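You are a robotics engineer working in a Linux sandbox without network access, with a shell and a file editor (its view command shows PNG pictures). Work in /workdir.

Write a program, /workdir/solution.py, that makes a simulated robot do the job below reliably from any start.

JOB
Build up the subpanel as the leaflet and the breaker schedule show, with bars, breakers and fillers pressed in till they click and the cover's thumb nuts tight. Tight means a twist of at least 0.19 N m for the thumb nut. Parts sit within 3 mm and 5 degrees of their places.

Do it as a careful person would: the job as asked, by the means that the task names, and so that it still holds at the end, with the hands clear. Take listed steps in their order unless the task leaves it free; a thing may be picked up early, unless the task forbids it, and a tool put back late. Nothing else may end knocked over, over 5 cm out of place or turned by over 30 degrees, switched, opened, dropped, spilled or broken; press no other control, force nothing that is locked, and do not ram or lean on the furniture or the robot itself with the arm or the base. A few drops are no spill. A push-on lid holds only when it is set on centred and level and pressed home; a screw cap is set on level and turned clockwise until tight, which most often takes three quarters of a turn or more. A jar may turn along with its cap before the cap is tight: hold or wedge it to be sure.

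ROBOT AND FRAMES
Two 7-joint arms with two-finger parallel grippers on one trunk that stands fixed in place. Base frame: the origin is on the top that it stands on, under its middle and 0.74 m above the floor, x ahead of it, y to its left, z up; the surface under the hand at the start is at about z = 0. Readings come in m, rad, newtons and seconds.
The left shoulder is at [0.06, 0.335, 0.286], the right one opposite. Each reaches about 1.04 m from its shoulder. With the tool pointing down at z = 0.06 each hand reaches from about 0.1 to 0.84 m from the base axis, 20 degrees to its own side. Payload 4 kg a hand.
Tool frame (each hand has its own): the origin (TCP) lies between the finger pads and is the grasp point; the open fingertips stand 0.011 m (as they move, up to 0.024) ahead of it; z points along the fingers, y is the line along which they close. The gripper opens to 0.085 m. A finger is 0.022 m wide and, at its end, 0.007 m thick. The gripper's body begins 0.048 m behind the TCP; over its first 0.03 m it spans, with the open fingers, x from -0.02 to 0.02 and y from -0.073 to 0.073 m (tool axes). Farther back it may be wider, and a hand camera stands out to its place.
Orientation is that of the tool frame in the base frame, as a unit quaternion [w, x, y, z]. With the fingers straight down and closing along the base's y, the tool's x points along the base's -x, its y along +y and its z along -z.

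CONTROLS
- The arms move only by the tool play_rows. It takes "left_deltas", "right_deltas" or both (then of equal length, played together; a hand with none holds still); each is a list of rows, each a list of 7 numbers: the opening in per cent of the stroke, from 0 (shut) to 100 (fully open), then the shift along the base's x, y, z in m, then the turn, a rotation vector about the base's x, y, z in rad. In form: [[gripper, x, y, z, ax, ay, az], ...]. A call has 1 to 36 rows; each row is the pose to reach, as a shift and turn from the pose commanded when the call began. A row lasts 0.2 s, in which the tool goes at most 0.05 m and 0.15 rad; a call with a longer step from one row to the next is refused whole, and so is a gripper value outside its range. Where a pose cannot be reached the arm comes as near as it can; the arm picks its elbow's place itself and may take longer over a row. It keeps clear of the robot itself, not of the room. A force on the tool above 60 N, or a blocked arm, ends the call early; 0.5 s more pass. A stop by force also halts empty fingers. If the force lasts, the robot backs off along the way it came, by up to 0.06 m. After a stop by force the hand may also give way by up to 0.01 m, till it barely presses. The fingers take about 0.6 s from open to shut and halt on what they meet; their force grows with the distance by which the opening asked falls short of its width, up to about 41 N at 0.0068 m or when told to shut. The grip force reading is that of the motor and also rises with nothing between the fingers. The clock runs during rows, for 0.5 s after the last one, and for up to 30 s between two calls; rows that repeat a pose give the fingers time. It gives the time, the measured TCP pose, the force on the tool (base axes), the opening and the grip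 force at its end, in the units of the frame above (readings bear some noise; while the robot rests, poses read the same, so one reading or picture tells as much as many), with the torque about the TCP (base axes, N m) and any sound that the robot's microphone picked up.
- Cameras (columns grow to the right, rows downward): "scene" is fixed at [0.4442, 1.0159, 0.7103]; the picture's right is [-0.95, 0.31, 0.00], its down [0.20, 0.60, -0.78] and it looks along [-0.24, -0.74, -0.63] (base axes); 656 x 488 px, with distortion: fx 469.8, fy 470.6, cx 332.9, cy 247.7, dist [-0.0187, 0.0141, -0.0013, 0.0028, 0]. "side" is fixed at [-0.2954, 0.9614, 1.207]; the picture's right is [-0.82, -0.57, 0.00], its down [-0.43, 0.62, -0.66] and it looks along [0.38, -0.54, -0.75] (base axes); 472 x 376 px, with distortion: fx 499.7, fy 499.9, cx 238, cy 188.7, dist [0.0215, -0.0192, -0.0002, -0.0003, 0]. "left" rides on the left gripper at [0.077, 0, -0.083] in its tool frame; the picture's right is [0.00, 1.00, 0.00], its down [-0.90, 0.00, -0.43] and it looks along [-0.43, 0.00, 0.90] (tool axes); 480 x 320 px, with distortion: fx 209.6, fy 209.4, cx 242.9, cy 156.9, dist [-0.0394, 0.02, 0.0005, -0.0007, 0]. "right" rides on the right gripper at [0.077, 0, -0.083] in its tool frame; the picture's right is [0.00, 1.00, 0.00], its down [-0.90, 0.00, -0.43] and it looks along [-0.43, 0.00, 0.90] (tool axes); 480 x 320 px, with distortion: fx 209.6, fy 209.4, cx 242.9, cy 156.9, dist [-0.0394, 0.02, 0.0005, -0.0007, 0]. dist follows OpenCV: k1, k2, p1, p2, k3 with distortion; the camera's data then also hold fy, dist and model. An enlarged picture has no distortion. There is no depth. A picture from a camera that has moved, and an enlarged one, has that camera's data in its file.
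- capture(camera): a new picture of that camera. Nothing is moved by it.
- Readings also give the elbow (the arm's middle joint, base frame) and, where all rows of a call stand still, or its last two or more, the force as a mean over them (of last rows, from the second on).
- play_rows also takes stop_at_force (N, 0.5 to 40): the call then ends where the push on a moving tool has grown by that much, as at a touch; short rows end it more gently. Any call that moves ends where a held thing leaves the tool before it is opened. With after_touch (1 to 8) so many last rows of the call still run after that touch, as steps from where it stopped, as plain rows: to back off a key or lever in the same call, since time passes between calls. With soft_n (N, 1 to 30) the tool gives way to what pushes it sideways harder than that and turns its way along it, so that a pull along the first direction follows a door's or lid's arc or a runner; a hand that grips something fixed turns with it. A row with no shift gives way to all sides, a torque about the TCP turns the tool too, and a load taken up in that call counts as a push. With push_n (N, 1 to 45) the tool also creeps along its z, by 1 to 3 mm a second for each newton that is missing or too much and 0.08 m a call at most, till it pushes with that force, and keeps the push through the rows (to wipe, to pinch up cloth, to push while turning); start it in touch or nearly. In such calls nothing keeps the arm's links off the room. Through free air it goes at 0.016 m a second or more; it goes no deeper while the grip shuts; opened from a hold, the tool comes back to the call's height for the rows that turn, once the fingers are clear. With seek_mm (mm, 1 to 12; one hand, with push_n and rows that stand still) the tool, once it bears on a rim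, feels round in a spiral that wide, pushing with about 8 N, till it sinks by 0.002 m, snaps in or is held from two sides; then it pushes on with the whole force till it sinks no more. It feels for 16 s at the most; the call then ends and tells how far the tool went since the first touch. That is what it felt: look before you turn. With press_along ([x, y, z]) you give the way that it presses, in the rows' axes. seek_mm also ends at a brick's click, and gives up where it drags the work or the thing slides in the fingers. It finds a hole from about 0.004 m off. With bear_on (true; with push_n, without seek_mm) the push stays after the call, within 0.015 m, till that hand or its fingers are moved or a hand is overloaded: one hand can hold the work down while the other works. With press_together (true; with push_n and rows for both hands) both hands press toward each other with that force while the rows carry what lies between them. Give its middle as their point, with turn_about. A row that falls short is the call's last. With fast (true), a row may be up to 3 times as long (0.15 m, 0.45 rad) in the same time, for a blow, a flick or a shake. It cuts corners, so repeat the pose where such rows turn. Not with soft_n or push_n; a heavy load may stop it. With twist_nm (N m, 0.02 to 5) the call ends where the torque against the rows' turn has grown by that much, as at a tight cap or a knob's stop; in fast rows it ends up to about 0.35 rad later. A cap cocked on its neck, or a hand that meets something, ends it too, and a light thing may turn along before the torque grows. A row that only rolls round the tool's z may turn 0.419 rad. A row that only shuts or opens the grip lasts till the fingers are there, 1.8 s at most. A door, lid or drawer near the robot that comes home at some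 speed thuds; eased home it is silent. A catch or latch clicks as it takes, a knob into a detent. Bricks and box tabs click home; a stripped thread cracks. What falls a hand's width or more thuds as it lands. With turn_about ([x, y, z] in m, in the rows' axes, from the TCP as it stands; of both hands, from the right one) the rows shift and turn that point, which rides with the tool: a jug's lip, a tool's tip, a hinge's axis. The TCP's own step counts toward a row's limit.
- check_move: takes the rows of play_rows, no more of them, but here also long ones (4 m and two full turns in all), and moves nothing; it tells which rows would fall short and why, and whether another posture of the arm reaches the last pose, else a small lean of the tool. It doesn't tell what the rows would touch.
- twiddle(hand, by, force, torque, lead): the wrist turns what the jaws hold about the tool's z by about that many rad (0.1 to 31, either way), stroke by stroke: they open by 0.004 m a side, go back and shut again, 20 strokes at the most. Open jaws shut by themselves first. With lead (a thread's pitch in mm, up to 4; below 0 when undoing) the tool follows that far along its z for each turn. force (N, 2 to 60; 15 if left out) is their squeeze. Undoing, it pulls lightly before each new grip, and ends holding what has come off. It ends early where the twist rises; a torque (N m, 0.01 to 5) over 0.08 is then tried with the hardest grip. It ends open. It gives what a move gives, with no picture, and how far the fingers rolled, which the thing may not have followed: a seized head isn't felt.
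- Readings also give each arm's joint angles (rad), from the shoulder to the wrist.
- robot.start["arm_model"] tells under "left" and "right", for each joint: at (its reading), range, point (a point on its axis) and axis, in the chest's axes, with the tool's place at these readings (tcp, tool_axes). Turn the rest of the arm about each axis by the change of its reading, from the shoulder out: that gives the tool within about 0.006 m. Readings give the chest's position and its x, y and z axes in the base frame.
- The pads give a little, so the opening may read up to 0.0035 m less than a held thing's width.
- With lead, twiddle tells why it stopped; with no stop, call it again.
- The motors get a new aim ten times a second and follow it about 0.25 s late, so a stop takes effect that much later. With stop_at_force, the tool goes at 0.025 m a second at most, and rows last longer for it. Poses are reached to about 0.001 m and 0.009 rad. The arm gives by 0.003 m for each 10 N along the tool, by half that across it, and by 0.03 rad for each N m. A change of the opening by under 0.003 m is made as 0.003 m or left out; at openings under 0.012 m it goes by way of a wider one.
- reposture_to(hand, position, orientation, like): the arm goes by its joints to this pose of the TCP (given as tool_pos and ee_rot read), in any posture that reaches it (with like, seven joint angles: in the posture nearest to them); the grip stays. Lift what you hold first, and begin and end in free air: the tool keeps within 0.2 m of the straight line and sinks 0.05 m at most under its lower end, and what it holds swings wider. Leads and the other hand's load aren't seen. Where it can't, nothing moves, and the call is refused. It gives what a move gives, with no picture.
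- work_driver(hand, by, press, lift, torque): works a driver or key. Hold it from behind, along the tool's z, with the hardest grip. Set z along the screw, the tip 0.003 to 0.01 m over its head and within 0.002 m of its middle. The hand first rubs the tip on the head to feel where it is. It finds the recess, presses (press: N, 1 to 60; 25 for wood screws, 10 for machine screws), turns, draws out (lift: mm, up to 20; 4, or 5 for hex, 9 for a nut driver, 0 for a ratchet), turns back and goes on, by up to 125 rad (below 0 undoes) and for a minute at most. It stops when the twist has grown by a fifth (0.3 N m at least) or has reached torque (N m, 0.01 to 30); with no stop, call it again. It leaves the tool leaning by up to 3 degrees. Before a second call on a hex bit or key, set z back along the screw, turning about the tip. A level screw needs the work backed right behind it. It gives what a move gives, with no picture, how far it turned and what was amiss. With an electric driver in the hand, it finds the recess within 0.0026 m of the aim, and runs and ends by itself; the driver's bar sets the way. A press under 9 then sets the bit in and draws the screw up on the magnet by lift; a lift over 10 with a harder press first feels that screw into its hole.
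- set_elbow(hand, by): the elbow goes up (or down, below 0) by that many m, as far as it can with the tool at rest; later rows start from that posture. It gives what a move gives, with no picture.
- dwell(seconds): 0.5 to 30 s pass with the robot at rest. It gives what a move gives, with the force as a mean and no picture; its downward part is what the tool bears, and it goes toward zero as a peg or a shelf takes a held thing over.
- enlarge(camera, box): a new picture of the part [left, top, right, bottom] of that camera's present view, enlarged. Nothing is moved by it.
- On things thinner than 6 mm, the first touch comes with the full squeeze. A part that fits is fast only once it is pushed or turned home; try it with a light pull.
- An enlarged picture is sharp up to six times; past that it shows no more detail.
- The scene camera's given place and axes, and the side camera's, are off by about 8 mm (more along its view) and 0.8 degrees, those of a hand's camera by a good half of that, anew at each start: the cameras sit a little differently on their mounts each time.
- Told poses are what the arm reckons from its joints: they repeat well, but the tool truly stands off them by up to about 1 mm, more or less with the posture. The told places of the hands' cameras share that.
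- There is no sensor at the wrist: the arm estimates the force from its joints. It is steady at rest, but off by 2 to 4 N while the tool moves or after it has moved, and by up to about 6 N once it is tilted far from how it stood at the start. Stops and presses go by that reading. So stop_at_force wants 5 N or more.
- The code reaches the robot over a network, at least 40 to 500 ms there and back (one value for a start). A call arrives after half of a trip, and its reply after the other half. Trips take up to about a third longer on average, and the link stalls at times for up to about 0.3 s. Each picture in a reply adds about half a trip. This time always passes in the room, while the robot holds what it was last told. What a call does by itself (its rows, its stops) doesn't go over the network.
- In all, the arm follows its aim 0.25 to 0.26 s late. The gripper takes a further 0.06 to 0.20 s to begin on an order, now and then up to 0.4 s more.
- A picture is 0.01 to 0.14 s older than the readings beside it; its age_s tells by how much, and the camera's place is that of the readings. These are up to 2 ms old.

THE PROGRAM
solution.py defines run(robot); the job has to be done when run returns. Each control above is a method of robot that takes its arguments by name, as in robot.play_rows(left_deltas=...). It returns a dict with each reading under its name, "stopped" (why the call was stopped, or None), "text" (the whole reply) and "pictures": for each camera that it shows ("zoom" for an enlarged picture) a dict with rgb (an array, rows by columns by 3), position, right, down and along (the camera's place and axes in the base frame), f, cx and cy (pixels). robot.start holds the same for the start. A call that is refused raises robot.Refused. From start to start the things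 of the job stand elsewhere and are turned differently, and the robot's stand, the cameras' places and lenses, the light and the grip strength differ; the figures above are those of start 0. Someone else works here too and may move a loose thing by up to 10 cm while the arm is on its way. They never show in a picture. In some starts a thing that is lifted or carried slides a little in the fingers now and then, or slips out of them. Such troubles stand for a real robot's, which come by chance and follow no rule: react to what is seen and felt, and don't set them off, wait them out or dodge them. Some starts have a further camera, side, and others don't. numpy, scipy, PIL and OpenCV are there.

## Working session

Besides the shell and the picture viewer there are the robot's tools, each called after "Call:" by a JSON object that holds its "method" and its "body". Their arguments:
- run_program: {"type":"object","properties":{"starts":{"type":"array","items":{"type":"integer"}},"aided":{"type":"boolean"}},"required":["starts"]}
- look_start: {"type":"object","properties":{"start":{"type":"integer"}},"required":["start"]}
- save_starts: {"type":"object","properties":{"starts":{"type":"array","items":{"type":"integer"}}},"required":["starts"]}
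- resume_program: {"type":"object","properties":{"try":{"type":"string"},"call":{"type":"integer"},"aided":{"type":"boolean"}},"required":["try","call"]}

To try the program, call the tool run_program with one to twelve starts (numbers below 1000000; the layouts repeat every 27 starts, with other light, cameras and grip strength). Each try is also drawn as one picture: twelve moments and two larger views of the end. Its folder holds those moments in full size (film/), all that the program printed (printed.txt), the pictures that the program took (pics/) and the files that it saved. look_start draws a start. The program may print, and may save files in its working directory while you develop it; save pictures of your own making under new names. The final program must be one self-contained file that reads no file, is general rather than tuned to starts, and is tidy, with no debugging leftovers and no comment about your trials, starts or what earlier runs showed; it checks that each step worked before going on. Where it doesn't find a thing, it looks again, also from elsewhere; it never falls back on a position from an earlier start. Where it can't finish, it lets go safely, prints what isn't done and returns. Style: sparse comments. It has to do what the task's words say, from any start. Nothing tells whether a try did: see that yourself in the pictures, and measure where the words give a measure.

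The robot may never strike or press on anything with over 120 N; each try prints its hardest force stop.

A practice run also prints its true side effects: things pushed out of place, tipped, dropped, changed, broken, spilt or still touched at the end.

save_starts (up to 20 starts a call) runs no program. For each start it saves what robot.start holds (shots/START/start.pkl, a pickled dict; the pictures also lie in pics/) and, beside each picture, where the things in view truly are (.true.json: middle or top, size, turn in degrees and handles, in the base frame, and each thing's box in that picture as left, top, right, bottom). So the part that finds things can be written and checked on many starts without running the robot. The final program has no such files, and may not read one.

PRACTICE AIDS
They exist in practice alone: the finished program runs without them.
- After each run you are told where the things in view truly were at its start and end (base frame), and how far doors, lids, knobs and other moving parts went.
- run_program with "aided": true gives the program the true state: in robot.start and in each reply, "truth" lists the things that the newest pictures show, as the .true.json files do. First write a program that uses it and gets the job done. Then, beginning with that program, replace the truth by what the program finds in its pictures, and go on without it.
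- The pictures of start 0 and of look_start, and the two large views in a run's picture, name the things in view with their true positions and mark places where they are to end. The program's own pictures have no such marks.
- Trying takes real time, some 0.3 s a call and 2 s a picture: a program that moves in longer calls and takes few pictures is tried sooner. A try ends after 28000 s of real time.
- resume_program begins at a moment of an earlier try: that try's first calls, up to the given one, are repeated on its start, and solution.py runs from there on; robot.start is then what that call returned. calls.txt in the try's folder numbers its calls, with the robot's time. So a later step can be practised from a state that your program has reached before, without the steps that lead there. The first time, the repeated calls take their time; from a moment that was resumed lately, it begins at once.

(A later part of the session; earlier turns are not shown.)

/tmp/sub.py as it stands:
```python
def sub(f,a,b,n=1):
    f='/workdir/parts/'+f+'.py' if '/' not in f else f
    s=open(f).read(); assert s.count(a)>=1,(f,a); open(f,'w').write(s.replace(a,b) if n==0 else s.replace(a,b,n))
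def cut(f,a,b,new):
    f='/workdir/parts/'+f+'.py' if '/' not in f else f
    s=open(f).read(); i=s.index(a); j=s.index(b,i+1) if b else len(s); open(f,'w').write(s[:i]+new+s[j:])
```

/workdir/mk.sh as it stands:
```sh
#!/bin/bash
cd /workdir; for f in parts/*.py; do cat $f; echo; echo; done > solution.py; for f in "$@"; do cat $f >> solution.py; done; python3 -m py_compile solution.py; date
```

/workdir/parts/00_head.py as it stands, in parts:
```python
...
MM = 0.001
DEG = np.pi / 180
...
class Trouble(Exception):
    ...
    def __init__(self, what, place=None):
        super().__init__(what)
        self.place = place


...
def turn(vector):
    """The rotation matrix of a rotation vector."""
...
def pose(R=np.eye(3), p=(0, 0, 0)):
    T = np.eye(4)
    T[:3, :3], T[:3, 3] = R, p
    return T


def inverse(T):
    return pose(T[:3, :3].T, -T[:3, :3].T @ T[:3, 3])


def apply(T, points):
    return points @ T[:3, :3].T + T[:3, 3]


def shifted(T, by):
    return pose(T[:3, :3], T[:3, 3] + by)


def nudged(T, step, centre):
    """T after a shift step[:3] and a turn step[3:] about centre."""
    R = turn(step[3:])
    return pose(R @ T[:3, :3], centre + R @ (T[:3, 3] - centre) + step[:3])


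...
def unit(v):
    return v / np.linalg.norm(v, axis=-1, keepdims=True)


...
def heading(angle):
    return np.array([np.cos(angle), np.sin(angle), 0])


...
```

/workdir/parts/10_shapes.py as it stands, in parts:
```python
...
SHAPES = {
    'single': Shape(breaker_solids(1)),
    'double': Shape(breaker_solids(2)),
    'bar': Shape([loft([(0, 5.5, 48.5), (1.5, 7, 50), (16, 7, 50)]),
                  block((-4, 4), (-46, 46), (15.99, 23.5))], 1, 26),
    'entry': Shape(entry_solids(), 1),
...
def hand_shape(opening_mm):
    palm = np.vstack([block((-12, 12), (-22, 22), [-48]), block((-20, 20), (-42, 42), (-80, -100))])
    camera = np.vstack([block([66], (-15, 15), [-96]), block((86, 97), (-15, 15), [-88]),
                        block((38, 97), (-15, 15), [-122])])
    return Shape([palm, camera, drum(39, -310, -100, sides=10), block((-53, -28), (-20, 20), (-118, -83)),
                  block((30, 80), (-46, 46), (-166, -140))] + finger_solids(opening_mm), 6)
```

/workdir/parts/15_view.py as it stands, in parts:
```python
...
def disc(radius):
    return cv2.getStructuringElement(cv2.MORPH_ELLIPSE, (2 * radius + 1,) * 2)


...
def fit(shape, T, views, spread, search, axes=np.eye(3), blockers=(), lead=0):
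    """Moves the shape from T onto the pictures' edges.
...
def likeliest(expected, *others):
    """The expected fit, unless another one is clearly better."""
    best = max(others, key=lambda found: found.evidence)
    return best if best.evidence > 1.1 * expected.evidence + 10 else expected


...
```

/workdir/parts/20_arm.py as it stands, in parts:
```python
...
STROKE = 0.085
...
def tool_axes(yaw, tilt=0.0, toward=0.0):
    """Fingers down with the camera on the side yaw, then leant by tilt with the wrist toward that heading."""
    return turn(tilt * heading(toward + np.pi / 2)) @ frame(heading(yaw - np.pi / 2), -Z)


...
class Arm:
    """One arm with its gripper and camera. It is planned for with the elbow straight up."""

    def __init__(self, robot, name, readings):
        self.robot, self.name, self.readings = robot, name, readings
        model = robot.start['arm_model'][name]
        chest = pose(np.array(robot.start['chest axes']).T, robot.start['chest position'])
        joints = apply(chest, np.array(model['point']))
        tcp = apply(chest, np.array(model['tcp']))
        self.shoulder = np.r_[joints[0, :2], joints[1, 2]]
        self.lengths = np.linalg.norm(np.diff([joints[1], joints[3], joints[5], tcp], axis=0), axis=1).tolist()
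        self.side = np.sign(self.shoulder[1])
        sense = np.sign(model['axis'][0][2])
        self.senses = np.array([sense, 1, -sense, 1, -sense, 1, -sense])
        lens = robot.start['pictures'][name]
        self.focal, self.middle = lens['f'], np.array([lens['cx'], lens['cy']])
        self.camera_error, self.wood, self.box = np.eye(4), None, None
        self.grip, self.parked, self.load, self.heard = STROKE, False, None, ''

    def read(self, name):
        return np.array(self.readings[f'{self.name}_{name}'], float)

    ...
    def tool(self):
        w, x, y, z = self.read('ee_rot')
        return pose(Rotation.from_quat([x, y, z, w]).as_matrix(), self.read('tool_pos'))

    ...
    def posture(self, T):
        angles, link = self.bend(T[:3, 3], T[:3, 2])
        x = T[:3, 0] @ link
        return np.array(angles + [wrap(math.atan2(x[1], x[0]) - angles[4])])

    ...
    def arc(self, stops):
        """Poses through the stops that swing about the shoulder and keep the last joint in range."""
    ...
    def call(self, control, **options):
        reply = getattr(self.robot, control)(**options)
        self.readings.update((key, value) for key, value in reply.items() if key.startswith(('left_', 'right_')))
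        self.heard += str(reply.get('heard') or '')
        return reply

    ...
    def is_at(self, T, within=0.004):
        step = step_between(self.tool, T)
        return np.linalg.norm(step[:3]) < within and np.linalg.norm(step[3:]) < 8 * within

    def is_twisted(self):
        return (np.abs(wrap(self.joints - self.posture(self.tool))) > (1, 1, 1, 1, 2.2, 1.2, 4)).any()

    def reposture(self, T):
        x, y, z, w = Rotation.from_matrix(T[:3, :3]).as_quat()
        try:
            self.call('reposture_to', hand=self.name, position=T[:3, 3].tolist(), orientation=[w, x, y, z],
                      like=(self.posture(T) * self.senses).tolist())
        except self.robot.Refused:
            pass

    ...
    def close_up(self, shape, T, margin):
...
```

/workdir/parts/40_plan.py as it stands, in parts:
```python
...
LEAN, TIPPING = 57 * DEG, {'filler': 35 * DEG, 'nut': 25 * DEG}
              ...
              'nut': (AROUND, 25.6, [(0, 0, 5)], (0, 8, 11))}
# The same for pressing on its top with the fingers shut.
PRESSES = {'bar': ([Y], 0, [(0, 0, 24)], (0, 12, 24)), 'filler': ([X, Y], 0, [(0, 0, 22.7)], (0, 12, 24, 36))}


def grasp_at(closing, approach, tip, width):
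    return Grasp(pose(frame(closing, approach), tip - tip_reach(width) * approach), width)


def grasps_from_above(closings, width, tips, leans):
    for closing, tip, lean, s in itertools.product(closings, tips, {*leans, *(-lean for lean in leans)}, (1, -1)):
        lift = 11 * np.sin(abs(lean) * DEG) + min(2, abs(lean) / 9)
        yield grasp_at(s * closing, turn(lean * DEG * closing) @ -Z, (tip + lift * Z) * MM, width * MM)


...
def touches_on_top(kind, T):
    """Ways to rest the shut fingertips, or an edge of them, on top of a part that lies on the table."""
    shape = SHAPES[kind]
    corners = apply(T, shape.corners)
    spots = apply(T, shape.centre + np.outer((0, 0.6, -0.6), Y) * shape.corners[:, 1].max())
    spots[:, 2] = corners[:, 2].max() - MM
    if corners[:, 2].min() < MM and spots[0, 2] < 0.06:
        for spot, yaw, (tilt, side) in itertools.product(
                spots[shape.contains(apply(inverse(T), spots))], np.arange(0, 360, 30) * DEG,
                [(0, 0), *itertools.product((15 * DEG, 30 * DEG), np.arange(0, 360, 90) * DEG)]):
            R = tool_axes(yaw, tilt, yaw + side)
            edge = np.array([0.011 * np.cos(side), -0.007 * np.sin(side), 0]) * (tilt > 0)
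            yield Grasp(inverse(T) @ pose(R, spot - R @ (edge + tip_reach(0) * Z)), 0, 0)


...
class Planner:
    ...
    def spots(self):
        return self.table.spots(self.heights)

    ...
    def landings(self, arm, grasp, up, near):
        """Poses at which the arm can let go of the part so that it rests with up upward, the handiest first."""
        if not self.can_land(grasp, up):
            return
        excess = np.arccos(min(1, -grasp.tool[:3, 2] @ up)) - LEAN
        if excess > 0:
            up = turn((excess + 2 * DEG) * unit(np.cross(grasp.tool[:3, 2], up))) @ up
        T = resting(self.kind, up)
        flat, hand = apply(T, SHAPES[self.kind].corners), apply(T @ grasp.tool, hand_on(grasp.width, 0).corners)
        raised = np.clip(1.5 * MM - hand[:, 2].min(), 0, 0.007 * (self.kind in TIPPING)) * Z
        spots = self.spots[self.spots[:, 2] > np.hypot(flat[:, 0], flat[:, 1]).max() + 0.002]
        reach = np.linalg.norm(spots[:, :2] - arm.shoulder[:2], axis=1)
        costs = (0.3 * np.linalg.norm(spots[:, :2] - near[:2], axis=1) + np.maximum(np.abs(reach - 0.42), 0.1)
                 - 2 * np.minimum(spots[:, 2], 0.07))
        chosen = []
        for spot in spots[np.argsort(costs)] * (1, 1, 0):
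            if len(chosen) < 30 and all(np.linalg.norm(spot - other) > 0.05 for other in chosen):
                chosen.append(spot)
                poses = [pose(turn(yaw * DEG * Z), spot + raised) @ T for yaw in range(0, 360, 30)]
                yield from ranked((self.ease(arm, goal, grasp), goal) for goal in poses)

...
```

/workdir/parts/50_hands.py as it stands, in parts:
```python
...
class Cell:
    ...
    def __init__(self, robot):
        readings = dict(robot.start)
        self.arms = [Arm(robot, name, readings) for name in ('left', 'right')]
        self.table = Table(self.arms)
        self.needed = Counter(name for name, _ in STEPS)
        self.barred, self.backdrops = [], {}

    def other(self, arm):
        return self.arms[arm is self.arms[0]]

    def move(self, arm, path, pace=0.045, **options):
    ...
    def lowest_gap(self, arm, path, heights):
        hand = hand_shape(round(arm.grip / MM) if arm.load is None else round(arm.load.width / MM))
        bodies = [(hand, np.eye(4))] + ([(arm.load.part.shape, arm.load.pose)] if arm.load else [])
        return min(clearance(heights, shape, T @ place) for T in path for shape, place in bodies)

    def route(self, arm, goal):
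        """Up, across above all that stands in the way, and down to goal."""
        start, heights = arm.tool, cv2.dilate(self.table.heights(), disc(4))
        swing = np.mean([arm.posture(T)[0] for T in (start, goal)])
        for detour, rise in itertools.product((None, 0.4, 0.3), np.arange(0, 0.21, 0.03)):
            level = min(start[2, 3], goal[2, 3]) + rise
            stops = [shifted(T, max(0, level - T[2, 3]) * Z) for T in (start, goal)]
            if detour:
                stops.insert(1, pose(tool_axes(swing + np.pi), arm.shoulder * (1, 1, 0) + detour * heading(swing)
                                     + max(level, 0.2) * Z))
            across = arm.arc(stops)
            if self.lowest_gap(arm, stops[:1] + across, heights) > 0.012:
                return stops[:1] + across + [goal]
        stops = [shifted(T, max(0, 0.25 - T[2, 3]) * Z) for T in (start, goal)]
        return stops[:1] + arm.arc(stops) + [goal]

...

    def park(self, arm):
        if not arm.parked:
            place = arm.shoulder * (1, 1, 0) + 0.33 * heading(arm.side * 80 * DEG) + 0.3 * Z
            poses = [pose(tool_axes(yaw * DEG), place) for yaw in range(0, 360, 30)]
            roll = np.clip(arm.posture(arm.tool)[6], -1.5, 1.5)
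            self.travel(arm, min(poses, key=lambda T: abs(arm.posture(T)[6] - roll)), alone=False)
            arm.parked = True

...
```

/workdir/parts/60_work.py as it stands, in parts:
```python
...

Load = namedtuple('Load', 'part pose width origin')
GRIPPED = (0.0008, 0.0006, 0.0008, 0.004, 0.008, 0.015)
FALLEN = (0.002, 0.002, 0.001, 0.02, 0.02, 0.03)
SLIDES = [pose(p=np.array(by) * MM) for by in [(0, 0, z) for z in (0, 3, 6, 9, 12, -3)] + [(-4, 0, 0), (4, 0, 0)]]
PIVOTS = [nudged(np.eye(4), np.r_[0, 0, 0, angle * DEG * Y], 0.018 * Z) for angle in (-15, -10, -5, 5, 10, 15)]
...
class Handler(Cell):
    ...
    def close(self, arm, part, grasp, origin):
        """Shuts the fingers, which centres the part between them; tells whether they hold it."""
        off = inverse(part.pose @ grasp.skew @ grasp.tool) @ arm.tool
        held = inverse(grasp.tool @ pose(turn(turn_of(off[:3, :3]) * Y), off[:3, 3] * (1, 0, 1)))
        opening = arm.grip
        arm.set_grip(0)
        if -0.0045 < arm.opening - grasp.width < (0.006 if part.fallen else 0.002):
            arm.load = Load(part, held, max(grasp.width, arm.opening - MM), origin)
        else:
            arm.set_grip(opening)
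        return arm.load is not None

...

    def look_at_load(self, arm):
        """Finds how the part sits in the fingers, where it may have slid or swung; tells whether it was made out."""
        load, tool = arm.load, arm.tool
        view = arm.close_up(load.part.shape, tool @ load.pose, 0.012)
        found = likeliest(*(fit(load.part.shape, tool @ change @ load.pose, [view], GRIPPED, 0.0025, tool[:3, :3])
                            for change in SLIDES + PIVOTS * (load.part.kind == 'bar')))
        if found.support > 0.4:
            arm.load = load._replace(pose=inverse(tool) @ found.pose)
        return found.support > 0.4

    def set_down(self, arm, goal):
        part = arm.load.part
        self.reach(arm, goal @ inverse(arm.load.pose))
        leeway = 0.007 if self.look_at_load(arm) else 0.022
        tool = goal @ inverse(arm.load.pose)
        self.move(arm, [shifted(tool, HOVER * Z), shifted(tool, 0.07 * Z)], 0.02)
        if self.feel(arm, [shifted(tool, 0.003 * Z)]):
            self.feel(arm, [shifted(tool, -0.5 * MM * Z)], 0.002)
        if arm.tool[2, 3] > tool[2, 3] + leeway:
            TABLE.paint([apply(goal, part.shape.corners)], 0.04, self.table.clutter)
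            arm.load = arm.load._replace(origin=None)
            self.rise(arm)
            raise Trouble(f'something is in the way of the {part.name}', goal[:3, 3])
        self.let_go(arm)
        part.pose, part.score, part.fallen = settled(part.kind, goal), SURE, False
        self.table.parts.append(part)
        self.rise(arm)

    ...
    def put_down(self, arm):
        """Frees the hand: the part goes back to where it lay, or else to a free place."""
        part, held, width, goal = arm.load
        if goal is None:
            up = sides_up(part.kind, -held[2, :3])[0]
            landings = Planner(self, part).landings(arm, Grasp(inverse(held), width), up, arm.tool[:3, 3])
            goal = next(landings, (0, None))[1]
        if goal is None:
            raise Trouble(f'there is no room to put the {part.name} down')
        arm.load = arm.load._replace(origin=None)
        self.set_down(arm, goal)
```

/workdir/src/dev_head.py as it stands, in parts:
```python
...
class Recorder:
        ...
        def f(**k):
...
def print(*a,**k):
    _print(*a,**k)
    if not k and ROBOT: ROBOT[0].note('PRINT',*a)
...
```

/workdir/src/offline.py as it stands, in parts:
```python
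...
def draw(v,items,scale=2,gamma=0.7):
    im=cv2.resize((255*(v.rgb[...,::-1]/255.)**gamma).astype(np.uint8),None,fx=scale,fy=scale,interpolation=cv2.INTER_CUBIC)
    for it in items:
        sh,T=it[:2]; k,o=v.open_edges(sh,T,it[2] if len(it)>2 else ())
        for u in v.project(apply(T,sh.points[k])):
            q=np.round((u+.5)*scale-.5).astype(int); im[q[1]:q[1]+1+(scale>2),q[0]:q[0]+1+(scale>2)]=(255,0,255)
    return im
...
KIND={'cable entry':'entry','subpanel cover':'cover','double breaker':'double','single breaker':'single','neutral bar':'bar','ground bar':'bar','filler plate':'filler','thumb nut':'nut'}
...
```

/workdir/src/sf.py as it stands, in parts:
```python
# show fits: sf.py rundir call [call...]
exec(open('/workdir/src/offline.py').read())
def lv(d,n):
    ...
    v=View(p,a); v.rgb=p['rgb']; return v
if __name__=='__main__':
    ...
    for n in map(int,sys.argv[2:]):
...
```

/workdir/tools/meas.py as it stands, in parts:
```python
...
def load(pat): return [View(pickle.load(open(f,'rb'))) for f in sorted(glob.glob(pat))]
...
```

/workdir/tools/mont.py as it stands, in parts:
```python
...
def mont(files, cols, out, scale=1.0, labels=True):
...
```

```bash
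cd /workdir && cat > src/t34.py <<'E'
import sys; sys.argv=sys.argv[:1]; __name__='x'
exec(open('/workdir/src/sf.py').read())
ims=[]
for r,ns in (('032_start115',None),('032_start132',None),('034_start140',None),('034_start150',None),('034_start161',None)):
    d='runs/'+r; L=open(d+'/trace.txt').read().splitlines()
    ns=[int(L[i-1].split()[0]) for i,l in enumerate(L) if 'load moved' in l and 'False' in l]
    for n in ns:
        F=[f for f in pickle.load(open(d+'/fits.pkl','rb')) if f[0]==n][0]; v=lv(d,n); tool=v.tool; sh=SHAPES[F[1]]; P=inverse(tool)@F[3]
        tr=F[4]; tr=tr['things'] if isinstance(tr,dict) else tr or []
        def err(T):
            c=apply(T,sh.centre); t=min((t for t in tr if KIND.get(t['name'])==F[1]),key=lambda t:np.linalg.norm(c-t['centre']),default=None); return t and (((t['centre']-c)*1000).round(1),t['tilt'],round(np.degrees(np.arccos(T[2,2]))))
        a=likeliest(*[fit(sh,tool@c@P,[v],GRIPPED,0.0025,tool[:3,:3]) for c in SLIDES])
        t=time.time(); b=max([fit(sh,tool@c@p@P,[v],GRIPPED,0.0025,tool[:3,:3]) for c in SLIDES[:5] for p in PIVOTS],key=lambda f:f.evidence); t=time.time()-t
        W=(0.001,0.0006,0.001,0.01,0.05,0.02)
        c=max([fit(sh,tool@c@p@P,[v],W,0.0025,tool[:3,:3]) for c in SLIDES[:5] for p in PIVOTS[1::3]+[np.eye(4)]],key=lambda f:f.evidence)
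        print(r,n,F[1],*['| %.2f %.0f %s'%(f.support,f.evidence,err(f.pose)) for f in (a,b,c)],'%.1fs'%t)
        ims.append(draw(v,[(sh,b.pose)],1,0.45))
mont(ims,3,'/workdir/v/a.png',0.5)
E
./mk.sh; OMP_NUM_THREADS=1 timeout 570 python3 src/t34.py
```

```text
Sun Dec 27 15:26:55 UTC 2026
032_start115 766 filler | 0.38 19 (array([-0.4,  0.8,  1.1]), 0, 0) | 0.43 31 (array([-0.1,  2. ,  3.3]), 0, 5) | 0.49 44 (array([-0.5,  0.5,  0.2]), 0, 4) 1.3s
032_start132 397 single | 0.36 9 (array([-1.5, -2.6, -9.7]), 2, 1) | 0.48 32 (array([ 0.1,  1.2, -8.9]), 2, 5) | 0.73 53 (array([ 0.4, -0.2,  0.5]), 2, 0) 0.5s
034_start140 687 single | 0.27 -6 (array([-0.1, -4.2,  1.9]), 6, 0) | 0.67 79 (array([-0. ,  0.3, -1. ]), 6, 5) | 0.63 71 (array([-0. ,  0.1, -0.8]), 6, 5) 0.6s
034_start140 694 single | 0.25 -11 (array([ 0.4, -4.1,  1.7]), 6, 0) | 0.67 81 (array([ 0.4,  0.7, -1.5]), 6, 5) | 0.64 75 (array([ 0.4,  0.6, -1.5]), 6, 6) 0.9s
034_start150 707 filler | 0.38 20 (array([ 1. , -1.7, -3.1]), 7, 1) | 0.56 65 (array([ 1.3, -0.7, -1.2]), 7, 14) | 0.43 34 (array([ 1.2, -2. , -2.7]), 7, 13) 1.6s
034_start150 715 filler | 0.15 -43 (array([ 5.1, -2.4,  5.9]), 6, 0) | 0.16 -39 (array([ 5. , -2.4,  6. ]), 6, 5) | 0.16 -38 (array([ 4.8, -2.3,  6.2]), 6, 9) 1.5s
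034_start161 535 single | 0.15 -20 (array([ 8. ,  0.3, -1. ]), 18, 0) | 0.48 34 (array([3.3, 0.2, 0.5]), 18, 10) | 0.36 12 (array([16.4,  0.5,  7.7]), 18, 4) 1.4s
```

```bash
cd /workdir && grep -n "STEP 16" runs/034_start143/trace.txt; awk '/STEP 16/{f=1} f' runs/034_start143/trace.txt | grep -v "enla\|look<\|view_from" | cut -c1-260 | head -70; cat src/t31.py
```

```text
1081:    STEP 16 thumb nut
    STEP 16 thumb nut
    choose there is no way to take the thumb nut
    PRINT Trouble with the thumb nut: there is no way to take the thumb nut
897 2291s play r travel<park<travel p[ 116.5 -654.5  299.5] F[-1.  2.  1.] w85.1 
898 2292s play r travel<park<travel p[ 117.2 -654.4  299.3] F[-0.  2.  1.] w85.1 
899 2297s repo r reposture<travel<park p[ 118.1 -654.4  299.6] F[-1.  2. -0.] w85.1 
900 2298s play r travel<park<travel p[ 117.7 -655.5  300.6] F[-1.  2. -0.] w85.1 
    stock missing {} [('th', 124, -290, 8, 1.8)]
    choose there is no way to take the thumb nut
    PRINT Trouble with the thumb nut: there is no way to take the thumb nut
    stock missing {} [('th', 124, -290, 8, 1.76)]
    choose there is no way to take the thumb nut
    PRINT Trouble with the thumb nut: there is no way to take the thumb nut
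    stock missing {} [('th', 124, -290, 8, 1.75)]
    choose ('thumb nut', array([ 0.12, -0.29,  0.01]), 'drag', 'left')
914 2356s play l travel<reach<drag p[ 126.  -280.8  140.6] F[ 0.  1. -2.] w0.0 
915 0s chec l can_follow<reach<drag 
    sight thumb nut [-0.4 -0.2 -0.  -0.  -0.  -0. ] score 1.75 true-est [-0.7  1.4  0.3] z0.008 tilt 0 yaw -103.0
917 2359s play l drag<bring<install p[ 125.9 -281.8  110.2] F[1. 0. 1.] w0.0 
918 2363s play l feel<drag<bring p[ 126.  -281.1   44.2] F[ 1. -0.  1.] w0.0 
919 2364s play l feel<drag<bring p[ 125.5 -282.    41.5] F[ 1. -0.  1.] w0.0 
920 2367s play l drag<bring<install p[ 133.3 -255.6   32.6] F[-1. -4.  6.] w0.0 
921 2368s play l rise<drag<bring p[ 133.2 -252.6  128.1] F[ 0.  0. -2.] w0.0 
    choose ('thumb nut', array([ 0.13, -0.26,  0.01]), 'set down', 'left')
922 2374s play l travel<reach<pick p[ 131.7 -251.   128.5] F[-1.  2.  2.] w34.8 
923 2376s play l travel<reach<pick p[ 131.7 -251.5  240.6] F[1. 1. 1.] w34.8 
924 2380s repo l reposture<travel<reach p[ 130.9 -251.3  240.1] F[ 0.  0. -2.] w34.8 
925 2381s play l travel<reach<pick p[ 132.2 -251.3  129.3] F[-0.  2.  0.] w34.8 
926 0s chec l can_follow<reach<pick 
    sight thumb nut [0. 0. 0. 0. 0. 0.] the thumb nut is not where it was true-est [ -8.5 -28.6   0.3] z0.008 tilt 0 yaw -103.0
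    PRINT Trouble with the thumb nut: the thumb nut is not where it was
    stock missing {} [('th', 123, -290, 8, 1.77)]
    choose there is no way to take the thumb nut
    PRINT Trouble with the thumb nut: there is no way to take the thumb nut
    stock missing {} [('th', 123, -291, 8, 1.78)]
    choose there is no way to take the thumb nut
    PRINT Trouble with the thumb nut: there is no way to take the thumb nut
937 2422s play l travel<park p[117.6 654.7 299.9] F[ 2. -0. -1.] w85.1 
938 2424s play l travel<park p[117.7 654.7 299.9] F[ 2.  0. -1.] w85.1 
939 2428s repo l reposture<travel<park p[117.6 654.9 300.1] F[-0.  0. -2.] w85.1 
940 2429s play l travel<park p[117.2 655.  299.9] F[ 0. -0. -1.] w85.1 
    PRINT Not done: thumb nut
    cpu 282
    real 2365 1518
import sys; args=sys.argv[1:]; sys.argv=sys.argv[:1]; __name__='x'
exec(open('/workdir/src/t4.py').read())
c=cell_of('runs/034_start143',15); part=[p for p in c.table.parts if p.kind=='nut'][0]; print(part.centre)
P=Planner(c,part,pose(p=np.array(STEPS[15][1])*MM)); T=part.pose; post=np.array([0.06,-0.335])
for g in loose_grasps('nut',T,False):
    tool=T@g.tool; hand=hand_on(g.width,g.play); pts=apply(tool,hand.points); r=np.linalg.norm(pts[:,:2]-post,axis=1).min()
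    sl=[round(a.slack(tool),2) for a in c.arms]
    if r>0.058 and max(sl)>0.1: print('lean %.0f toward %.0f cam %s'%(np.degrees(np.arccos(-tool[2,2])),np.degrees(np.arctan2(-tool[1,2],-tool[0,2])),'low' if tool[2,0]<0 else 'high'),'r %.0f'%(r*1000),'slack',sl,'clear %.1f'%(clearance(P.heights,hand,tool)*1000),'sound',is_sound('nut',g,T[2,:3]),[round(P.ease(a,T,g),2) for a in c.arms])
```

```bash
cd /workdir && awk '/STEP 15/{f=1} /STEP 16/{f=0} f' runs/034_start143/trace.txt | grep -v "enla\|look<\|view_from" | cut -c1-330 | head -60; OMP_NUM_THREADS=1 timeout 570 python3 src/t31.py; cat runs/036_start143/trace.txt | cut -c1-250 | head -60
```

```text
    STEP 15 thumb nut
766 1770s play r travel<park<travel p[ 117.2 -655.1  300.4] F[ 2.  2. -1.] w85.1 
784 1812s play l travel<park<travel p[117.4 655.2 300.3] F[3. 0. 0.] w85.1 
    stock missing {} [('th', 298, -514, 7, 1.53)]
    choose ('thumb nut', array([ 0.12, -0.28,  0.01]), 'set down', 'left')
805 1868s play r travel<park<travel p[ 119.3 -654.6  300.4] F[2. 1. 0.] w85.1 
806 1875s play l travel<reach<pick p[ 126.9 -275.2  215.4] F[ 1. -1.  1.] w34.4 {'left hand out of reach, approached as far as the arm can': 'row 29 (row 29: the arm would meet the other arm; short by 0.043 m and 0.0 rad)'}
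807 1876s play l travel<reach<pick p[ 126.9 -275.   240.4] F[-0. -1. -2.] w34.4 
808 1879s repo l reposture<travel<reach p[ 127.2 -274.8  240. ] F[-2.  1. -2.] w34.4 
809 1880s play l travel<reach<pick p[ 127.6 -274.8  212. ] F[-0. -0.  0.] w34.4 {'left hand out of reach, approached as far as the arm can': 'row 1 (row 1: the arm would meet the other arm; short by 0.009 m and 0.0 rad)'}
    PRINT Trouble with the thumb nut: a pose is out of the left arm's reach
    choose ('thumb nut', array([ 0.12, -0.28,  0.01]), 'set down', 'left')
810 1885s play l travel<reach<pick p[ 125.1 -273.   204.5] F[-1. -0. -1.] w34.4 {'left hand out of reach, approached as far as the arm can': 'row 7 (row 7: the arm would meet the other arm; short by 0.034 m and 0.0 rad)'}
811 1886s play l travel<reach<pick p[ 124.8 -272.6  240.2] F[ 0. -1. -1.] w34.4 
812 1888s repo l reposture<travel<reach p[ 124.7 -272.6  240.1] F[ 0. -0. -1.] w34.4 
813 1889s play l travel<reach<pick p[ 125.  -273.4  207.2] F[-0.  0. -0.] w34.4 {'left hand out of reach, approached as far as the arm can': 'row 1 (row 1: the arm would meet the other arm; short by 0.003 m and 0.0 rad)'}
    PRINT Trouble with the thumb nut: a pose is out of the left arm's reach
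    choose ('thumb nut', array([ 0.12, -0.28,  0.01]), 'drag', 'left')
814 1894s play l travel<reach<drag p[ 122.6 -268.   139.9] F[-1.  1.  2.] w0.0 
815 0s chec l can_follow<reach<drag 
    sight thumb nut [ 0.7 -1.4 -0.   0.  -0.  -0. ] score 1.73 true-est [-0.7  1.5  0.7] z0.008 tilt 0 yaw -100.0
817 1897s play l drag<bring<install p[ 124.6 -269.5  109.2] F[-1.  2. -0.] w0.0 
818 1900s play l feel<drag<bring p[ 123.9 -270.1   44.6] F[-0.  2.  1.] w0.0 
819 1902s play l feel<drag<bring p[ 124.1 -269.8   41. ] F[-0.  2.  2.] w0.0 
820 1904s play l drag<bring<install p[ 146.3 -256.1   28.9] F[-7. -4.  5.] w0.0 
821 1906s play l rise<drag<bring p[ 149.8 -254.1  127.3] F[-0.  1. -1.] w0.0 
    choose ('thumb nut', array([ 0.15, -0.27,  0.01]), 'set down', 'left')
822 1915s play l travel<reach<pick p[ 148.7 -259.   128.5] F[ 1. -1. -1.] w34.8 
823 0s chec l can_follow<reach<pick 
    sight thumb nut [0. 0. 0. 0. 0. 0.] the thumb nut is not where it was true-est [-25.7 -18.5   0.7] z0.008 tilt 0 yaw -103.0
    PRINT Trouble with the thumb nut: the thumb nut is not where it was
825 1924s play l travel<park<travel p[118.8 655.1 300.2] F[ 1.  0. -1.] w34.8 
    stock missing {} [('th', 123, -282, 8, 1.7)]
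    choose ('thumb nut', array([ 0.12, -0.28,  0.01]), 'drag', 'left')
833 1950s play r travel<park<travel p[ 117.2 -654.9  300. ] F[2. 1. 1.] w85.1 
834 1957s play l travel<reach<drag p[ 134.8 -264.   239.2] F[ 0.  0. -0.] w0.0 {'left hand out of reach, approached as far as the arm can': 'row 26 (row 26: the arm would meet the other arm; short by 0.016 m and 0.0 rad)'}
835 1958s play l travel<reach<drag p[ 133.8 -263.7  240.2] F[ 0.  0. -1.] w0.0 
835 reposture_to REFUSED it found no way there; nothing moved
836 1960s play l travel<reach<drag p[ 125.9 -268.5  138.3] F[ 1. -1. -0.] w0.0 
837 0s chec l can_follow<reach<drag 
    sight thumb nut [ 1.1 -2.5  0.1 -0.  -0.   0. ] score 1.70 true-est [-0.8  1.2  0.2] z0.008 tilt 0 yaw -103.0
839 1963s play l drag<bring<install p[ 127.2 -271.6  109.1] F[-1.  0.  0.] w0.0 
840 1967s play l feel<drag<bring p[ 126.5 -271.7   41.7] F[1. 1. 1.] w0.0 
841 1968s play l feel<drag<bring p[ 127.  -271.4   39.4] F[1. 1. 1.] w0.0 
842 1971s play l drag<bring<install p[ 148.1 -259.1   22.6] F[-7. -0. 10.] w0.0 
843 1973s play l rise<drag<bring p[ 153.  -256.4  117.3] F[-1.  0. -1.] w0.0 
    choose ('thumb nut', array([ 0.15, -0.27,  0.01]), 'set down', 'left')
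844 1978s play l travel<reach<pick p[ 155.  -271.7  128.2] F[-0. -0. -0.] w34.8 
845 0s chec l can_follow<reach<pick 
    sight thumb nut [0. 0. 0. 0. 0. 0.] the thumb nut is not where it was true-est [-26.8 -19.8   0.2] z0.008 tilt 0 yaw -103.0
    PRINT Trouble with the thumb nut: the thumb nut is not where it was
847 1988s play l travel<park<travel p[117.5 654.5 300.9] F[-1.  1. -0.] w34.8 
    stock missing {} [('th', 123, -288, 8, 1.71)]
    choose ('thumb nut', array([ 0.12, -0.29,  0.01]), 'set down', 'left')
852 2011s play r travel<park<travel p[ 117.5 -654.6  300.6] F[1. 1. 2.] w85.1 
853 2018s play l travel<reach<pick p[ 135.6 -284.   222. ] F[-0.  0. -1.] w46.0 {'left hand out of reach, approached as far as the arm can': 'row 28 (row 28: the arm would meet the other arm; short by 0.045 m and 0.0 rad)'}
854 2019s play l travel<reach<pick p[ 135.6 -283.8  239.8] F[-0.  0. -0.] w46.0 
855 2021s repo l reposture<travel<reach p[ 135.3 -284.6  239.5] F[-0.  0. -1.] w46.0 
856 2022s play l travel<reach<pick p[ 135.1 -283.9  224. ] F[-1.  1. -1.] w46.0 {'left hand out of reach, approached as far as the arm can': 'row 1 (row 1: the arm would meet the other arm; short by 0.019 m and 0.0 rad)'}
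    PRINT Trouble with the thumb nut: a pose is out of the left arm's reach
[ 0.12 -0.28  0.01]
lean 35 toward 90 cam high r 60 slack [0.59, -0.18] clear -348.8 sound True [0, 0]
lean 45 toward 90 cam low r 61 slack [-0.19, 0.53] clear -346.5 sound True [0, 0]
lean 45 toward 90 cam high r 61 slack [0.3, -0.21] clear -346.5 sound True [0, 0]
lean 55 toward 90 cam low r 61 slack [-0.24, 0.61] clear -344.5 sound True [0, 0]
lean 20 toward -0 cam low r 60 slack [0.32, -0.52] clear -351.7 sound True [0, 0]
lean 35 toward -0 cam high r 61 slack [0.42, -0.2] clear -346.7 sound True [0, 0]
lean 35 toward -0 cam low r 61 slack [0.42, 0.17] clear -346.7 sound True [0, 0]
lean 45 toward -0 cam high r 62 slack [0.32, -0.22] clear -343.9 sound True [0, 0]
lean 45 toward -0 cam low r 62 slack [0.32, 0.6] clear -343.9 sound True [0, 0]
lean 55 toward -0 cam high r 63 slack [0.19, -0.23] clear -36.8 sound True [0, 0]
lean 55 toward -0 cam low r 63 slack [0.19, 0.61] clear -85.6 sound True [0, 0]
lean 20 toward 30 cam low r 67 slack [0.37, -0.42] clear 3.7 sound True [np.float64(0.57), 0]
lean 35 toward 30 cam high r 64 slack [0.61, -0.24] clear -0.3 sound True [0, 0]
lean 35 toward 30 cam low r 70 slack [0.61, 0.29] clear -21.4 sound True [0, 0]
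lean 45 toward 30 cam high r 71 slack [0.55, -0.24] clear -17.8 sound True [0, 0]
lean 45 toward 30 cam low r 71 slack [0.55, 0.73] clear -49.4 sound True [0, 0]
lean 55 toward 30 cam high r 72 slack [0.44, -0.24] clear -36.8 sound True [0, 0]
lean 55 toward 30 cam low r 72 slack [0.46, 0.61] clear -76.3 sound True [0, 0]
lean 20 toward 60 cam low r 65 slack [0.36, -0.44] clear 3.7 sound True [np.float64(0.56), 0]
lean 35 toward 60 cam high r 63 slack [0.66, -0.23] clear -206.5 sound True [0, 0]
lean 35 toward 60 cam low r 68 slack [0.66, 0.27] clear -1.8 sound True [0, 0]
lean 45 toward 60 cam high r 69 slack [0.26, -0.24] clear -5.4 sound True [0, 0]
lean 45 toward 60 cam low r 69 slack [0.68, 0.71] clear -33.3 sound True [0, 0]
lean 55 toward 60 cam low r 70 slack [0.0, 0.61] clear -60.2 sound True [0, 0]
894 2278s play r travel<park<travel p[ 117.7 -654.1  300.5] F[2. 1. 0.] w36.5 
895 2279s play r travel<park<travel p[ 118.  -654.   300.4] F[2. 2. 0.] w36.5 
896 2283s repo r reposture<travel<park p[ 117.4 -654.3  299.7] F[0. 2. 0.] w36.5 
897 2284s play r travel<park<travel p[ 117.9 -655.2  299.8] F[-0.  1. -0.] w36.5 
898 2291s play l travel p[ 172.4 -234.6  250.7] F[-0. -0. -0.] w34.8 
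899 2293s play l set_grip p[ 171.3 -234.8  249.7] F[ 1. -1.  0.] w34.8 
900 0s chec l probe {'left hand would fall short': "row 27, 28, 29, 30, 31, 32, 33, 34, 35 (row 27: the arm would meet the robot's body; short by 0.005 m and 0.0 rad; no clear posture reaches the last pose from here)"}
901 0s chec l probe {'left hand would fall short': 'row 25, 26, 27, 28, 29, 30, 31, 32, 33, 34, 35 (row 25: the arm would meet the other arm; short by 0.003 m and 0.0 rad; no clear posture reaches the last pose from here)'}
902 0s chec l probe {'left hand would fall short': 'row 22, 23, 24, 25, 26, 27, 28, 29, 30, 31, 32, 33, 34, 35 (row 22: the arm would meet the other arm; short by 0.003 m and 0.0 rad; no clear posture reaches the last pose from here)'}
903 2296s play l travel p[ 170.8 -235.   250.5] F[ 1.  1. -1.] w34.8 
904 2297s play l set_grip p[ 171.4 -234.8  250.1] F[ 1.  1. -1.] w34.8 
905 0s chec l probe {'left hand would fall short': "row 33, 34, 35 (row 33: the arm would meet the robot's body; short by 0.004 m and 0.0 rad; no clear posture reaches the last pose from here)"}
906 0s chec l probe {'left hand would fall short': "row 27, 28, 29, 30, 31, 32, 33, 34, 35 (row 27: the arm would meet the robot's body; short by 0.003 m and 0.0 rad; no clear posture reaches the last pose from here)"}
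907 0s chec l probe {'left hand would fall short': "row 27, 28, 29, 30, 31, 32, 33, 34, 35 (row 27: the arm would meet the robot's body; short by 0.003 m and 0.0 rad; no clear posture reaches the last pose from here)"}
908 2299s play l travel p[ 171.7 -234.3  250.1] F[0. 0. 0.] w34.8 
909 2300s play l travel p[ 171.8 -234.4  250. ] F[0. 0. 0.] w34.8 
910 2304s repo l reposture<travel p[ 171.5 -234.4  250. ] F[ 1. -0. -2.] w34.8 
911 2305s play l travel p[ 171.3 -234.5  250. ] F[ 1. -0. -2.] w34.8 
912 2306s play l set_grip p[ 171.5 -234.5  250. ] F[ 1. -0. -2.] w34.8 
913 0s chec l probe {'left hand would fall short': "row 33, 34, 35 (row 33: the arm would meet the robot's body; short by 0.004 m and 0.0 rad; no clear posture reaches the last pose from here)"}
914 0s chec l probe {'left hand would fall short': "row 26, 27, 28, 29, 30, 31, 32, 33, 34, 35 (row 26: the arm would meet the robot's body; short by 0.003 m and 0.0 rad; no clear posture reaches the last pose from here)"}
915 0s chec l probe {'left hand would fall short': "row 26, 27, 28, 29, 30, 31, 32, 33, 34, 35 (row 26: the arm would meet the robot's body; short by 0.003 m and 0.0 rad; no clear posture reaches the last pose from here)"}
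916 2313s play l travel p[ 172.1 -235.3  250. ] F[-1.  0.  0.] w34.8 
917 2314s play l set_grip p[ 171.8 -235.3  250. ] F[-1.  1.  0.] w34.8 
918 0s chec l probe {'left hand would fall short': "row 33, 34, 35 (row 33: the arm would meet the robot's body; short by 0.004 m and 0.0 rad; no clear posture reaches the last pose from here)"}
919 0s chec l probe {'left hand would fall short': "row 26, 27, 28, 29, 30, 31, 32, 33, 34, 35 (row 26: the arm would meet the robot's body; short by 0.003 m and 0.0 rad; no clear posture reaches the last pose from here)"}
920 0s chec l probe {'left hand would fall short': "row 26, 27, 28, 29, 30, 31, 32, 33, 34, 35 (row 26: the arm would meet the robot's body; short by 0.003 m and 0.0 rad; no clear posture reaches the last pose from here)"}
921 2323s play l travel p[ 171.6 -233.7  250.2] F[ 1. -1. -0.] w34.8 
922 2324s play l set_grip p[ 171.5 -233.9  250.2] F[ 1. -0. -0.] w34.8 
923 0s chec l probe {'left hand would fall short': "row 22, 23, 24, 25, 26, 27, 28, 29, 30, 31, 32, 33, 34, 35 (row 22: the arm would meet the robot's body; short by 0.004 m and 0.0 rad; no clear posture reaches the last pose from here)"}
924 0s chec l probe {'left hand would fall short': "row 21, 22, 23, 24, 25, 26, 27, 28, 29, 30, 31, 32, 33, 34, 35 (row 21: the arm would meet the robot's body; short by 0.003 m and 0.0 rad; no clear posture reaches the last pose from here)"}
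925 0s chec l probe {'left hand would fall short': "row 21, 22, 23, 24, 25, 26, 27, 28, 29, 30, 31, 32, 33, 34, 35 (row 21: the arm would meet the robot's body; short by 0.003 m and 0.0 rad; no clear posture reaches the last pose from here)"}
926 2329s play l travel p[ 171.1 -234.7  249.7] F[ 1. -1. -0.] w0.0 
927 2330s play l set_grip p[ 171.1 -234.6  250.2] F[ 0. -0. -0.] w0.0 
928 0s chec l probe {'left hand would fall short': "row 26, 27, 28, 29, 30, 31, 32, 33, 34, 35 (row 26: the arm would meet the robot's body; short by 0.003 m and 0.0 rad; no clear posture reaches the last pose from here)"}
929 0s chec l probe {'left hand would fall short': 'row 25, 26, 27, 28, 29, 30, 31, 32, 33, 34, 35 (row 25: the arm would meet the other arm; short by 0.003 m and 0.0 rad; no clear posture reaches the last pose from here)'}
930 0s chec l probe {'left hand would fall short': 'row 22, 23, 24, 25, 26, 27, 28, 29, 30, 31, 32, 33, 34, 35 (row 22: the arm would meet the other arm; short by 0.004 m and 0.0 rad; no clear posture reaches the last pose from here)'}
931 2333s play l travel p[ 171.6 -235.1  250.3] F[ 1. -0. -1.] w0.0 
932 2334s play l set_grip p[ 171.5 -235.   250. ] F[ 1. -1. -1.] w0.0 
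933 0s chec l probe {'left hand would fall short': "row 32, 33, 34, 35 (row 32: the arm would meet the robot's body; short by 0.004 m and 0.0 rad; no clear posture reaches the last pose from here)"}
934 0s chec l probe {'left hand would fall short': "row 26, 27, 28, 29, 30, 31, 32, 33, 34, 35 (row 26: the arm would meet the robot's body; short by 0.004 m and 0.0 rad; no clear posture reaches the last pose from here)"}
935 0s chec l probe {'left hand would fall short': "row 26, 27, 28, 29, 30, 31, 32, 33, 34, 35 (row 26: the arm would meet the robot's body; short by 0.004 m and 0.0 rad; no clear posture reaches the last pose from here)"}
936 2337s play l travel p[ 171.5 -234.9  249.6] F[1. 0. 0.] w0.0 
937 2338s play l set_grip p[ 172.  -234.7  249.4] F[ 1. -0. -0.] w0.0 
938 0s chec l probe {'left hand would fall short': "row 32, 33, 34, 35 (row 32: the arm would meet the robot's body; short by 0.004 m and 0.0 rad; no clear posture reaches the last pose from here)"}
939 0s chec l probe {'left hand would fall short': "row 25, 26, 27, 28, 29, 30, 31, 32, 33, 34, 35 (row 25: the arm would meet the robot's body; short by 0.004 m and 0.0 rad; no clear posture reaches the last pose from here)"}
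940 0s chec l probe {'left hand would fall short': "row 25, 26, 27, 28, 29, 30, 31, 32, 33, 34, 35 (row 25: the arm would meet the robot's body; short by 0.004 m and 0.0 rad; no clear posture reaches the last pose from here)"}
941 2345s play l travel p[ 171.2 -234.6  250.1] F[0. 2. 1.] w0.0 
942 2346s play l set_grip p[ 171.  -234.8  250.1] F[0. 2. 0.] w0.0 
943 0s chec l probe {'left hand would fall short': "row 32, 33, 34, 35 (row 32: the arm would meet the robot's body; short by 0.004 m and 0.0 rad; no clear posture reaches the last pose from here)"}
944 0s chec l probe {'left hand would fall short': "row 25, 26, 27, 28, 29, 30, 31, 32, 33, 34, 35 (row 25: the arm would meet the robot's body; short by 0.004 m and 0.0 rad; no clear posture reaches the last pose from here)"}
945 0s chec l probe {'left hand would fall short': "row 25, 26, 27, 28, 29, 30, 31, 32, 33, 34, 35 (row 25: the arm would meet the robot's body; short by 0.004 m and 0.0 rad; no clear posture reaches the last pose from here)"}
946 2355s play l travel p[ 171.7 -234.5  250.7] F[ 0.  1. -0.] w0.0 
947 2356s play l set_grip p[ 171.7 -234.4  250.5] F[ 0.  1. -0.] w0.0 
948 0s chec l probe {'left hand would fall short': "row 29, 30, 31, 32, 33, 34, 35 (row 29: the arm would meet the robot's body; short by 0.004 m and 0.0 rad; no clear posture reaches the last pose from here)"}
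949 0s chec l probe {'left hand would fall short': "row 27, 28, 29, 30, 31, 32, 33, 34, 35 (row 27: the arm would meet the robot's body; short by 0.003 m and 0.0 rad; no clear posture reaches the last pose from here)"}
950 0s chec l probe {'left hand would fall short': 'row 25, 26, 27, 28, 29, 30, 31, 32, 33, 34, 35 (row 25: the arm would meet the other arm; short by 0.003 m and 0.0 rad; no clear posture reaches the last pose from here)'}
951 2364s play l travel<park<travel p[118.7 655.5 299.5] F[-0. -0. -0.] w0.0 
952 2366s play l travel<park<travel p[117.3 654.7 299.4] F[ 0. -0. -0.] w0.0 
953 2370s repo l reposture<travel<park p[117.7 654.7 299.5] F[ 0.  0. -2.] w0.0 
```

```bash
cd /workdir && cp -r parts parts_b034 && cat src/sub.py && python3 - <<'E'
exec(open('/workdir/src/sub.py').read())
# sounds
sub('20_arm',"""    def __init__(self, robot, name, readings):
        self.robot, self.name, self.readings = robot, name, readings""","""    def __init__(self, robot, name, readings, sounds):
        self.robot, self.name, self.readings, self.sounds = robot, name, readings, sounds""")
sub('20_arm',"self.grip, self.parked, self.load, self.heard = STROKE, False, None, ''","self.grip, self.parked, self.load = STROKE, False, None")
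sub('20_arm',"self.heard += str(reply.get('heard') or '')","self.sounds.update((reply.get('heard') or '').replace(',', ' ').split())")
sub('50_hands',"""        readings = dict(robot.start)
        self.arms = [Arm(robot, name, readings) for name in ('left', 'right')]""","""        readings, self.sounds = dict(robot.start), Counter()
        self.arms = [Arm(robot, name, readings, self.sounds) for name in ('left', 'right')]""")
sub('50_hands',"self.barred, self.backdrops = [], {}","self.barred, self.latched, self.backdrops = [], [], {}")
# presses
sub('40_plan',"""# The same for pressing on its top with the fingers shut.
PRESSES = {'bar': ([Y], 0, [(0, 0, 24)], (0, 12, 24)), 'filler': ([X, Y], 0, [(0, 0, 22.7)], (0, 12, 24, 36))}
""","""# The same for pressing on the parts that click; on a breaker the fingers stand astride the toggle.
PRESSES = {'single': ([Y], 18, [(0, 0, 60.5)], (0, 12, 24, 36), 10),
           'double': ([Y], 18, [(0, 0, 60.5)], (0, 12, 24, 36), 10),
           'bar': ([Y], 0, [(0, 0, 24)], (0, 12, 24)),
           'filler': ([X, Y], 0, [(0, 0, 23.2)], (0, 12, 24, 36))}
""")
sub('40_plan',"""def grasps_from_above(closings, width, tips, leans):
    for closing, tip, lean, s in itertools.product(closings, tips, {*leans, *(-lean for lean in leans)}, (1, -1)):
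        lift = 11 * np.sin(abs(lean) * DEG) + min(2, abs(lean) / 9)
        yield grasp_at(s * closing, turn(lean * DEG * closing) @ -Z, (tip + lift * Z) * MM, width * MM)
""","""def grasps_from_above(closings, width, tips, leans, edge=0):
    \"\"\"With edge, leaning fingers stand so much aside that their lower edge comes over the place.\"\"\"
    for closing, tip, lean, s in itertools.product(closings, tips, {*leans, *(-lean for lean in leans)}, (1, -1)):
        lift = 11 * np.sin(abs(lean) * DEG) + min(2, abs(lean) / 9)
        tip = tip + lift * Z - edge * np.sign(lean) * np.cross(closing, Z)
        yield grasp_at(s * closing, turn(lean * DEG * closing) @ -Z, tip * MM, width * MM)
""")
sub('40_plan',"""    spots[:, 2] = corners[:, 2].max() - MM
    if corners""","""    spots[:, 2] = corners[:, 2].max() - MM
    tilts = () if kind in TIPPING else (15 * DEG, 30 * DEG)
    if corners""")
sub('40_plan',"itertools.product((15 * DEG, 30 * DEG), np.arange(0, 360, 90) * DEG)","itertools.product(tilts, np.arange(0, 360, 90) * DEG)")
# shy
cut('50_hands',"    def route(self, arm, goal):","    def park(self, arm):",'''    def off_posts(self, T):
        """T, moved as far from the arms' posts as the hand needs to go up or down beside them."""
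        for post in (arm.shoulder for arm in self.arms):
            gap = np.hypot(*(apply(T, hand_shape(40).points) - post)[:, :2].T).min()
            T = shifted(T, max(0, 0.1 - gap) * unit((T[:3, 3] - post) * (1, 1, 0)))
        return T

    def route(self, arm, goal):
        """Up, across above all that stands in the way, and down to goal."""
        start, end = self.off_posts(arm.tool), self.off_posts(goal)
        heights, swing = cv2.dilate(self.table.heights(), disc(4)), np.mean([arm.posture(T)[0] for T in (start, end)])
        for detour, rise in itertools.product((None, 0.4, 0.3), np.arange(0, 0.21, 0.03)):
            level = min(start[2, 3], end[2, 3]) + rise
            stops = [raised(start, level), raised(end, level)]
            if detour:
                stops.insert(1, pose(tool_axes(swing + np.pi), arm.shoulder * (1, 1, 0) + detour * heading(swing)
                                     + max(level, 0.2) * Z))
            if self.lowest_gap(arm, stops[:1] + arm.arc(stops), heights) > 0.012:
                break
        else:
            stops = [raised(start, 0.25), raised(end, 0.25)]
        return [start, stops[0], *arm.arc(stops), end, goal]

    def untwist(self, arm, goal):
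        """Goes to goal by the joints, high up."""
        start, end = self.off_posts(arm.tool), self.off_posts(goal)
        self.move(arm, [start, raised(start, 0.24)])
        arm.reposture(raised(end, 0.24))
        self.move(arm, [end, goal])

    def travel(self, arm, goal, alone=True):
        if alone:
            self.park(self.other(arm))
        if arm.is_twisted():
            self.untwist(arm, goal)
        else:
            self.move(arm, self.route(arm, goal))
        if arm.is_twisted() or not arm.is_at(goal):
            self.untwist(arm, goal)
        return arm.is_at(goal)

''')
sub('00_head',"""def nudged(T, step, centre):""","""def raised(T, level):
    return shifted(T, max(0, level - T[2, 3]) * Z)


def nudged(T, step, centre):""")
sub('40_plan',"""        raised = np.clip(""","""        lift = np.clip(""")
sub('40_plan',"spot + raised)","spot + lift)")
# in-hand
sub('60_work',"Load = namedtuple('Load', 'part pose width origin')","""# A held part: its pose in the tool's frame as last seen and as it was taken, and where it lay.
Load = namedtuple('Load', 'part pose taken width origin')""")
cut('60_work',"SLIDES = ","BACK = ","""SLIDES = [pose(p=np.array(by) * MM) for by in [(0, 0, z) for z in (0, 3, 6, 9, 12)] + [(-4, 0, 0), (4, 0, 0)]]
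PIVOTS = [nudged(np.eye(4), np.r_[0, 0, 0, angle * DEG * Y], 0.018 * Z) for angle in range(-20, 21, 5)]
""")
sub('60_work',"Load(part, held, max(","Load(part, held, held, max(")
sub('60_work',"part, held, width, goal = arm.load","part, held, _, width, goal = arm.load")
cut('60_work',"    def look_at_load(self, arm):","    def set_down(self",'''    def look_at_load(self, arm):
        """Finds how the part sits in the fingers, where it may have slid or swung; tells whether it was made out."""
        load, tool, found = arm.load, arm.tool, None
        view = arm.close_up(load.part.shape, tool @ load.pose, 0.012)
        down = unit(-tool[2, :3] * (1, 0, 1))
        usual = [load.pose] + [change @ load.taken for change in SLIDES + PIVOTS * (load.part.kind == 'bar')]
        rare = (shifted(pivot, depth * MM * down) @ load.taken for pivot in PIVOTS for depth in np.arange(0, 14, 1.5))
        for poses, least in ((usual, 0.4), (rare, 0.5)):
            found = likeliest(*(fit(load.part.shape, tool @ T, [view], GRIPPED, 0.0025, tool[:3, :3]) for T in poses))
            if found.support > least:
                arm.load = load._replace(pose=inverse(tool) @ found.pose)
                return True
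        return False

''')
sub('60_work',"load, tool, found = arm.load, arm.tool, None","load, tool = arm.load, arm.tool")
E
grep -n "BREAKERS" parts/*.py | head -3; grep -n "raised" parts/*.py
```

```text
def sub(f,a,b,n=1):
    f='/workdir/parts/'+f+'.py' if '/' not in f else f
    s=open(f).read(); assert s.count(a)>=1,(f,a); open(f,'w').write(s.replace(a,b) if n==0 else s.replace(a,b,n))
def cut(f,a,b,new):
    f='/workdir/parts/'+f+'.py' if '/' not in f else f
    s=open(f).read(); i=s.index(a); j=s.index(b,i+1) if b else len(s); open(f,'w').write(s[:i]+new+s[j:])
parts/16_find.py:6:BREAKERS = {'single': {'10 A breaker': (0.5, 0.5, 0.2), '15 A breaker': (0.1, -1, -0.1),
parts/16_find.py:10:         'thumb nut': 'nut', **{name: kind for kind in BREAKERS for name in BREAKERS[kind]}}
parts/16_find.py:154:    if kind in BREAKERS:
parts/00_head.py:71:def raised(T, level):
parts/50_hands.py:49:            stops = [raised(start, level), raised(end, level)]
parts/50_hands.py:56:            stops = [raised(start, 0.25), raised(end, 0.25)]
parts/50_hands.py:62:        self.move(arm, [start, raised(start, 0.24)])
parts/50_hands.py:63:        arm.reposture(raised(end, 0.24))
```

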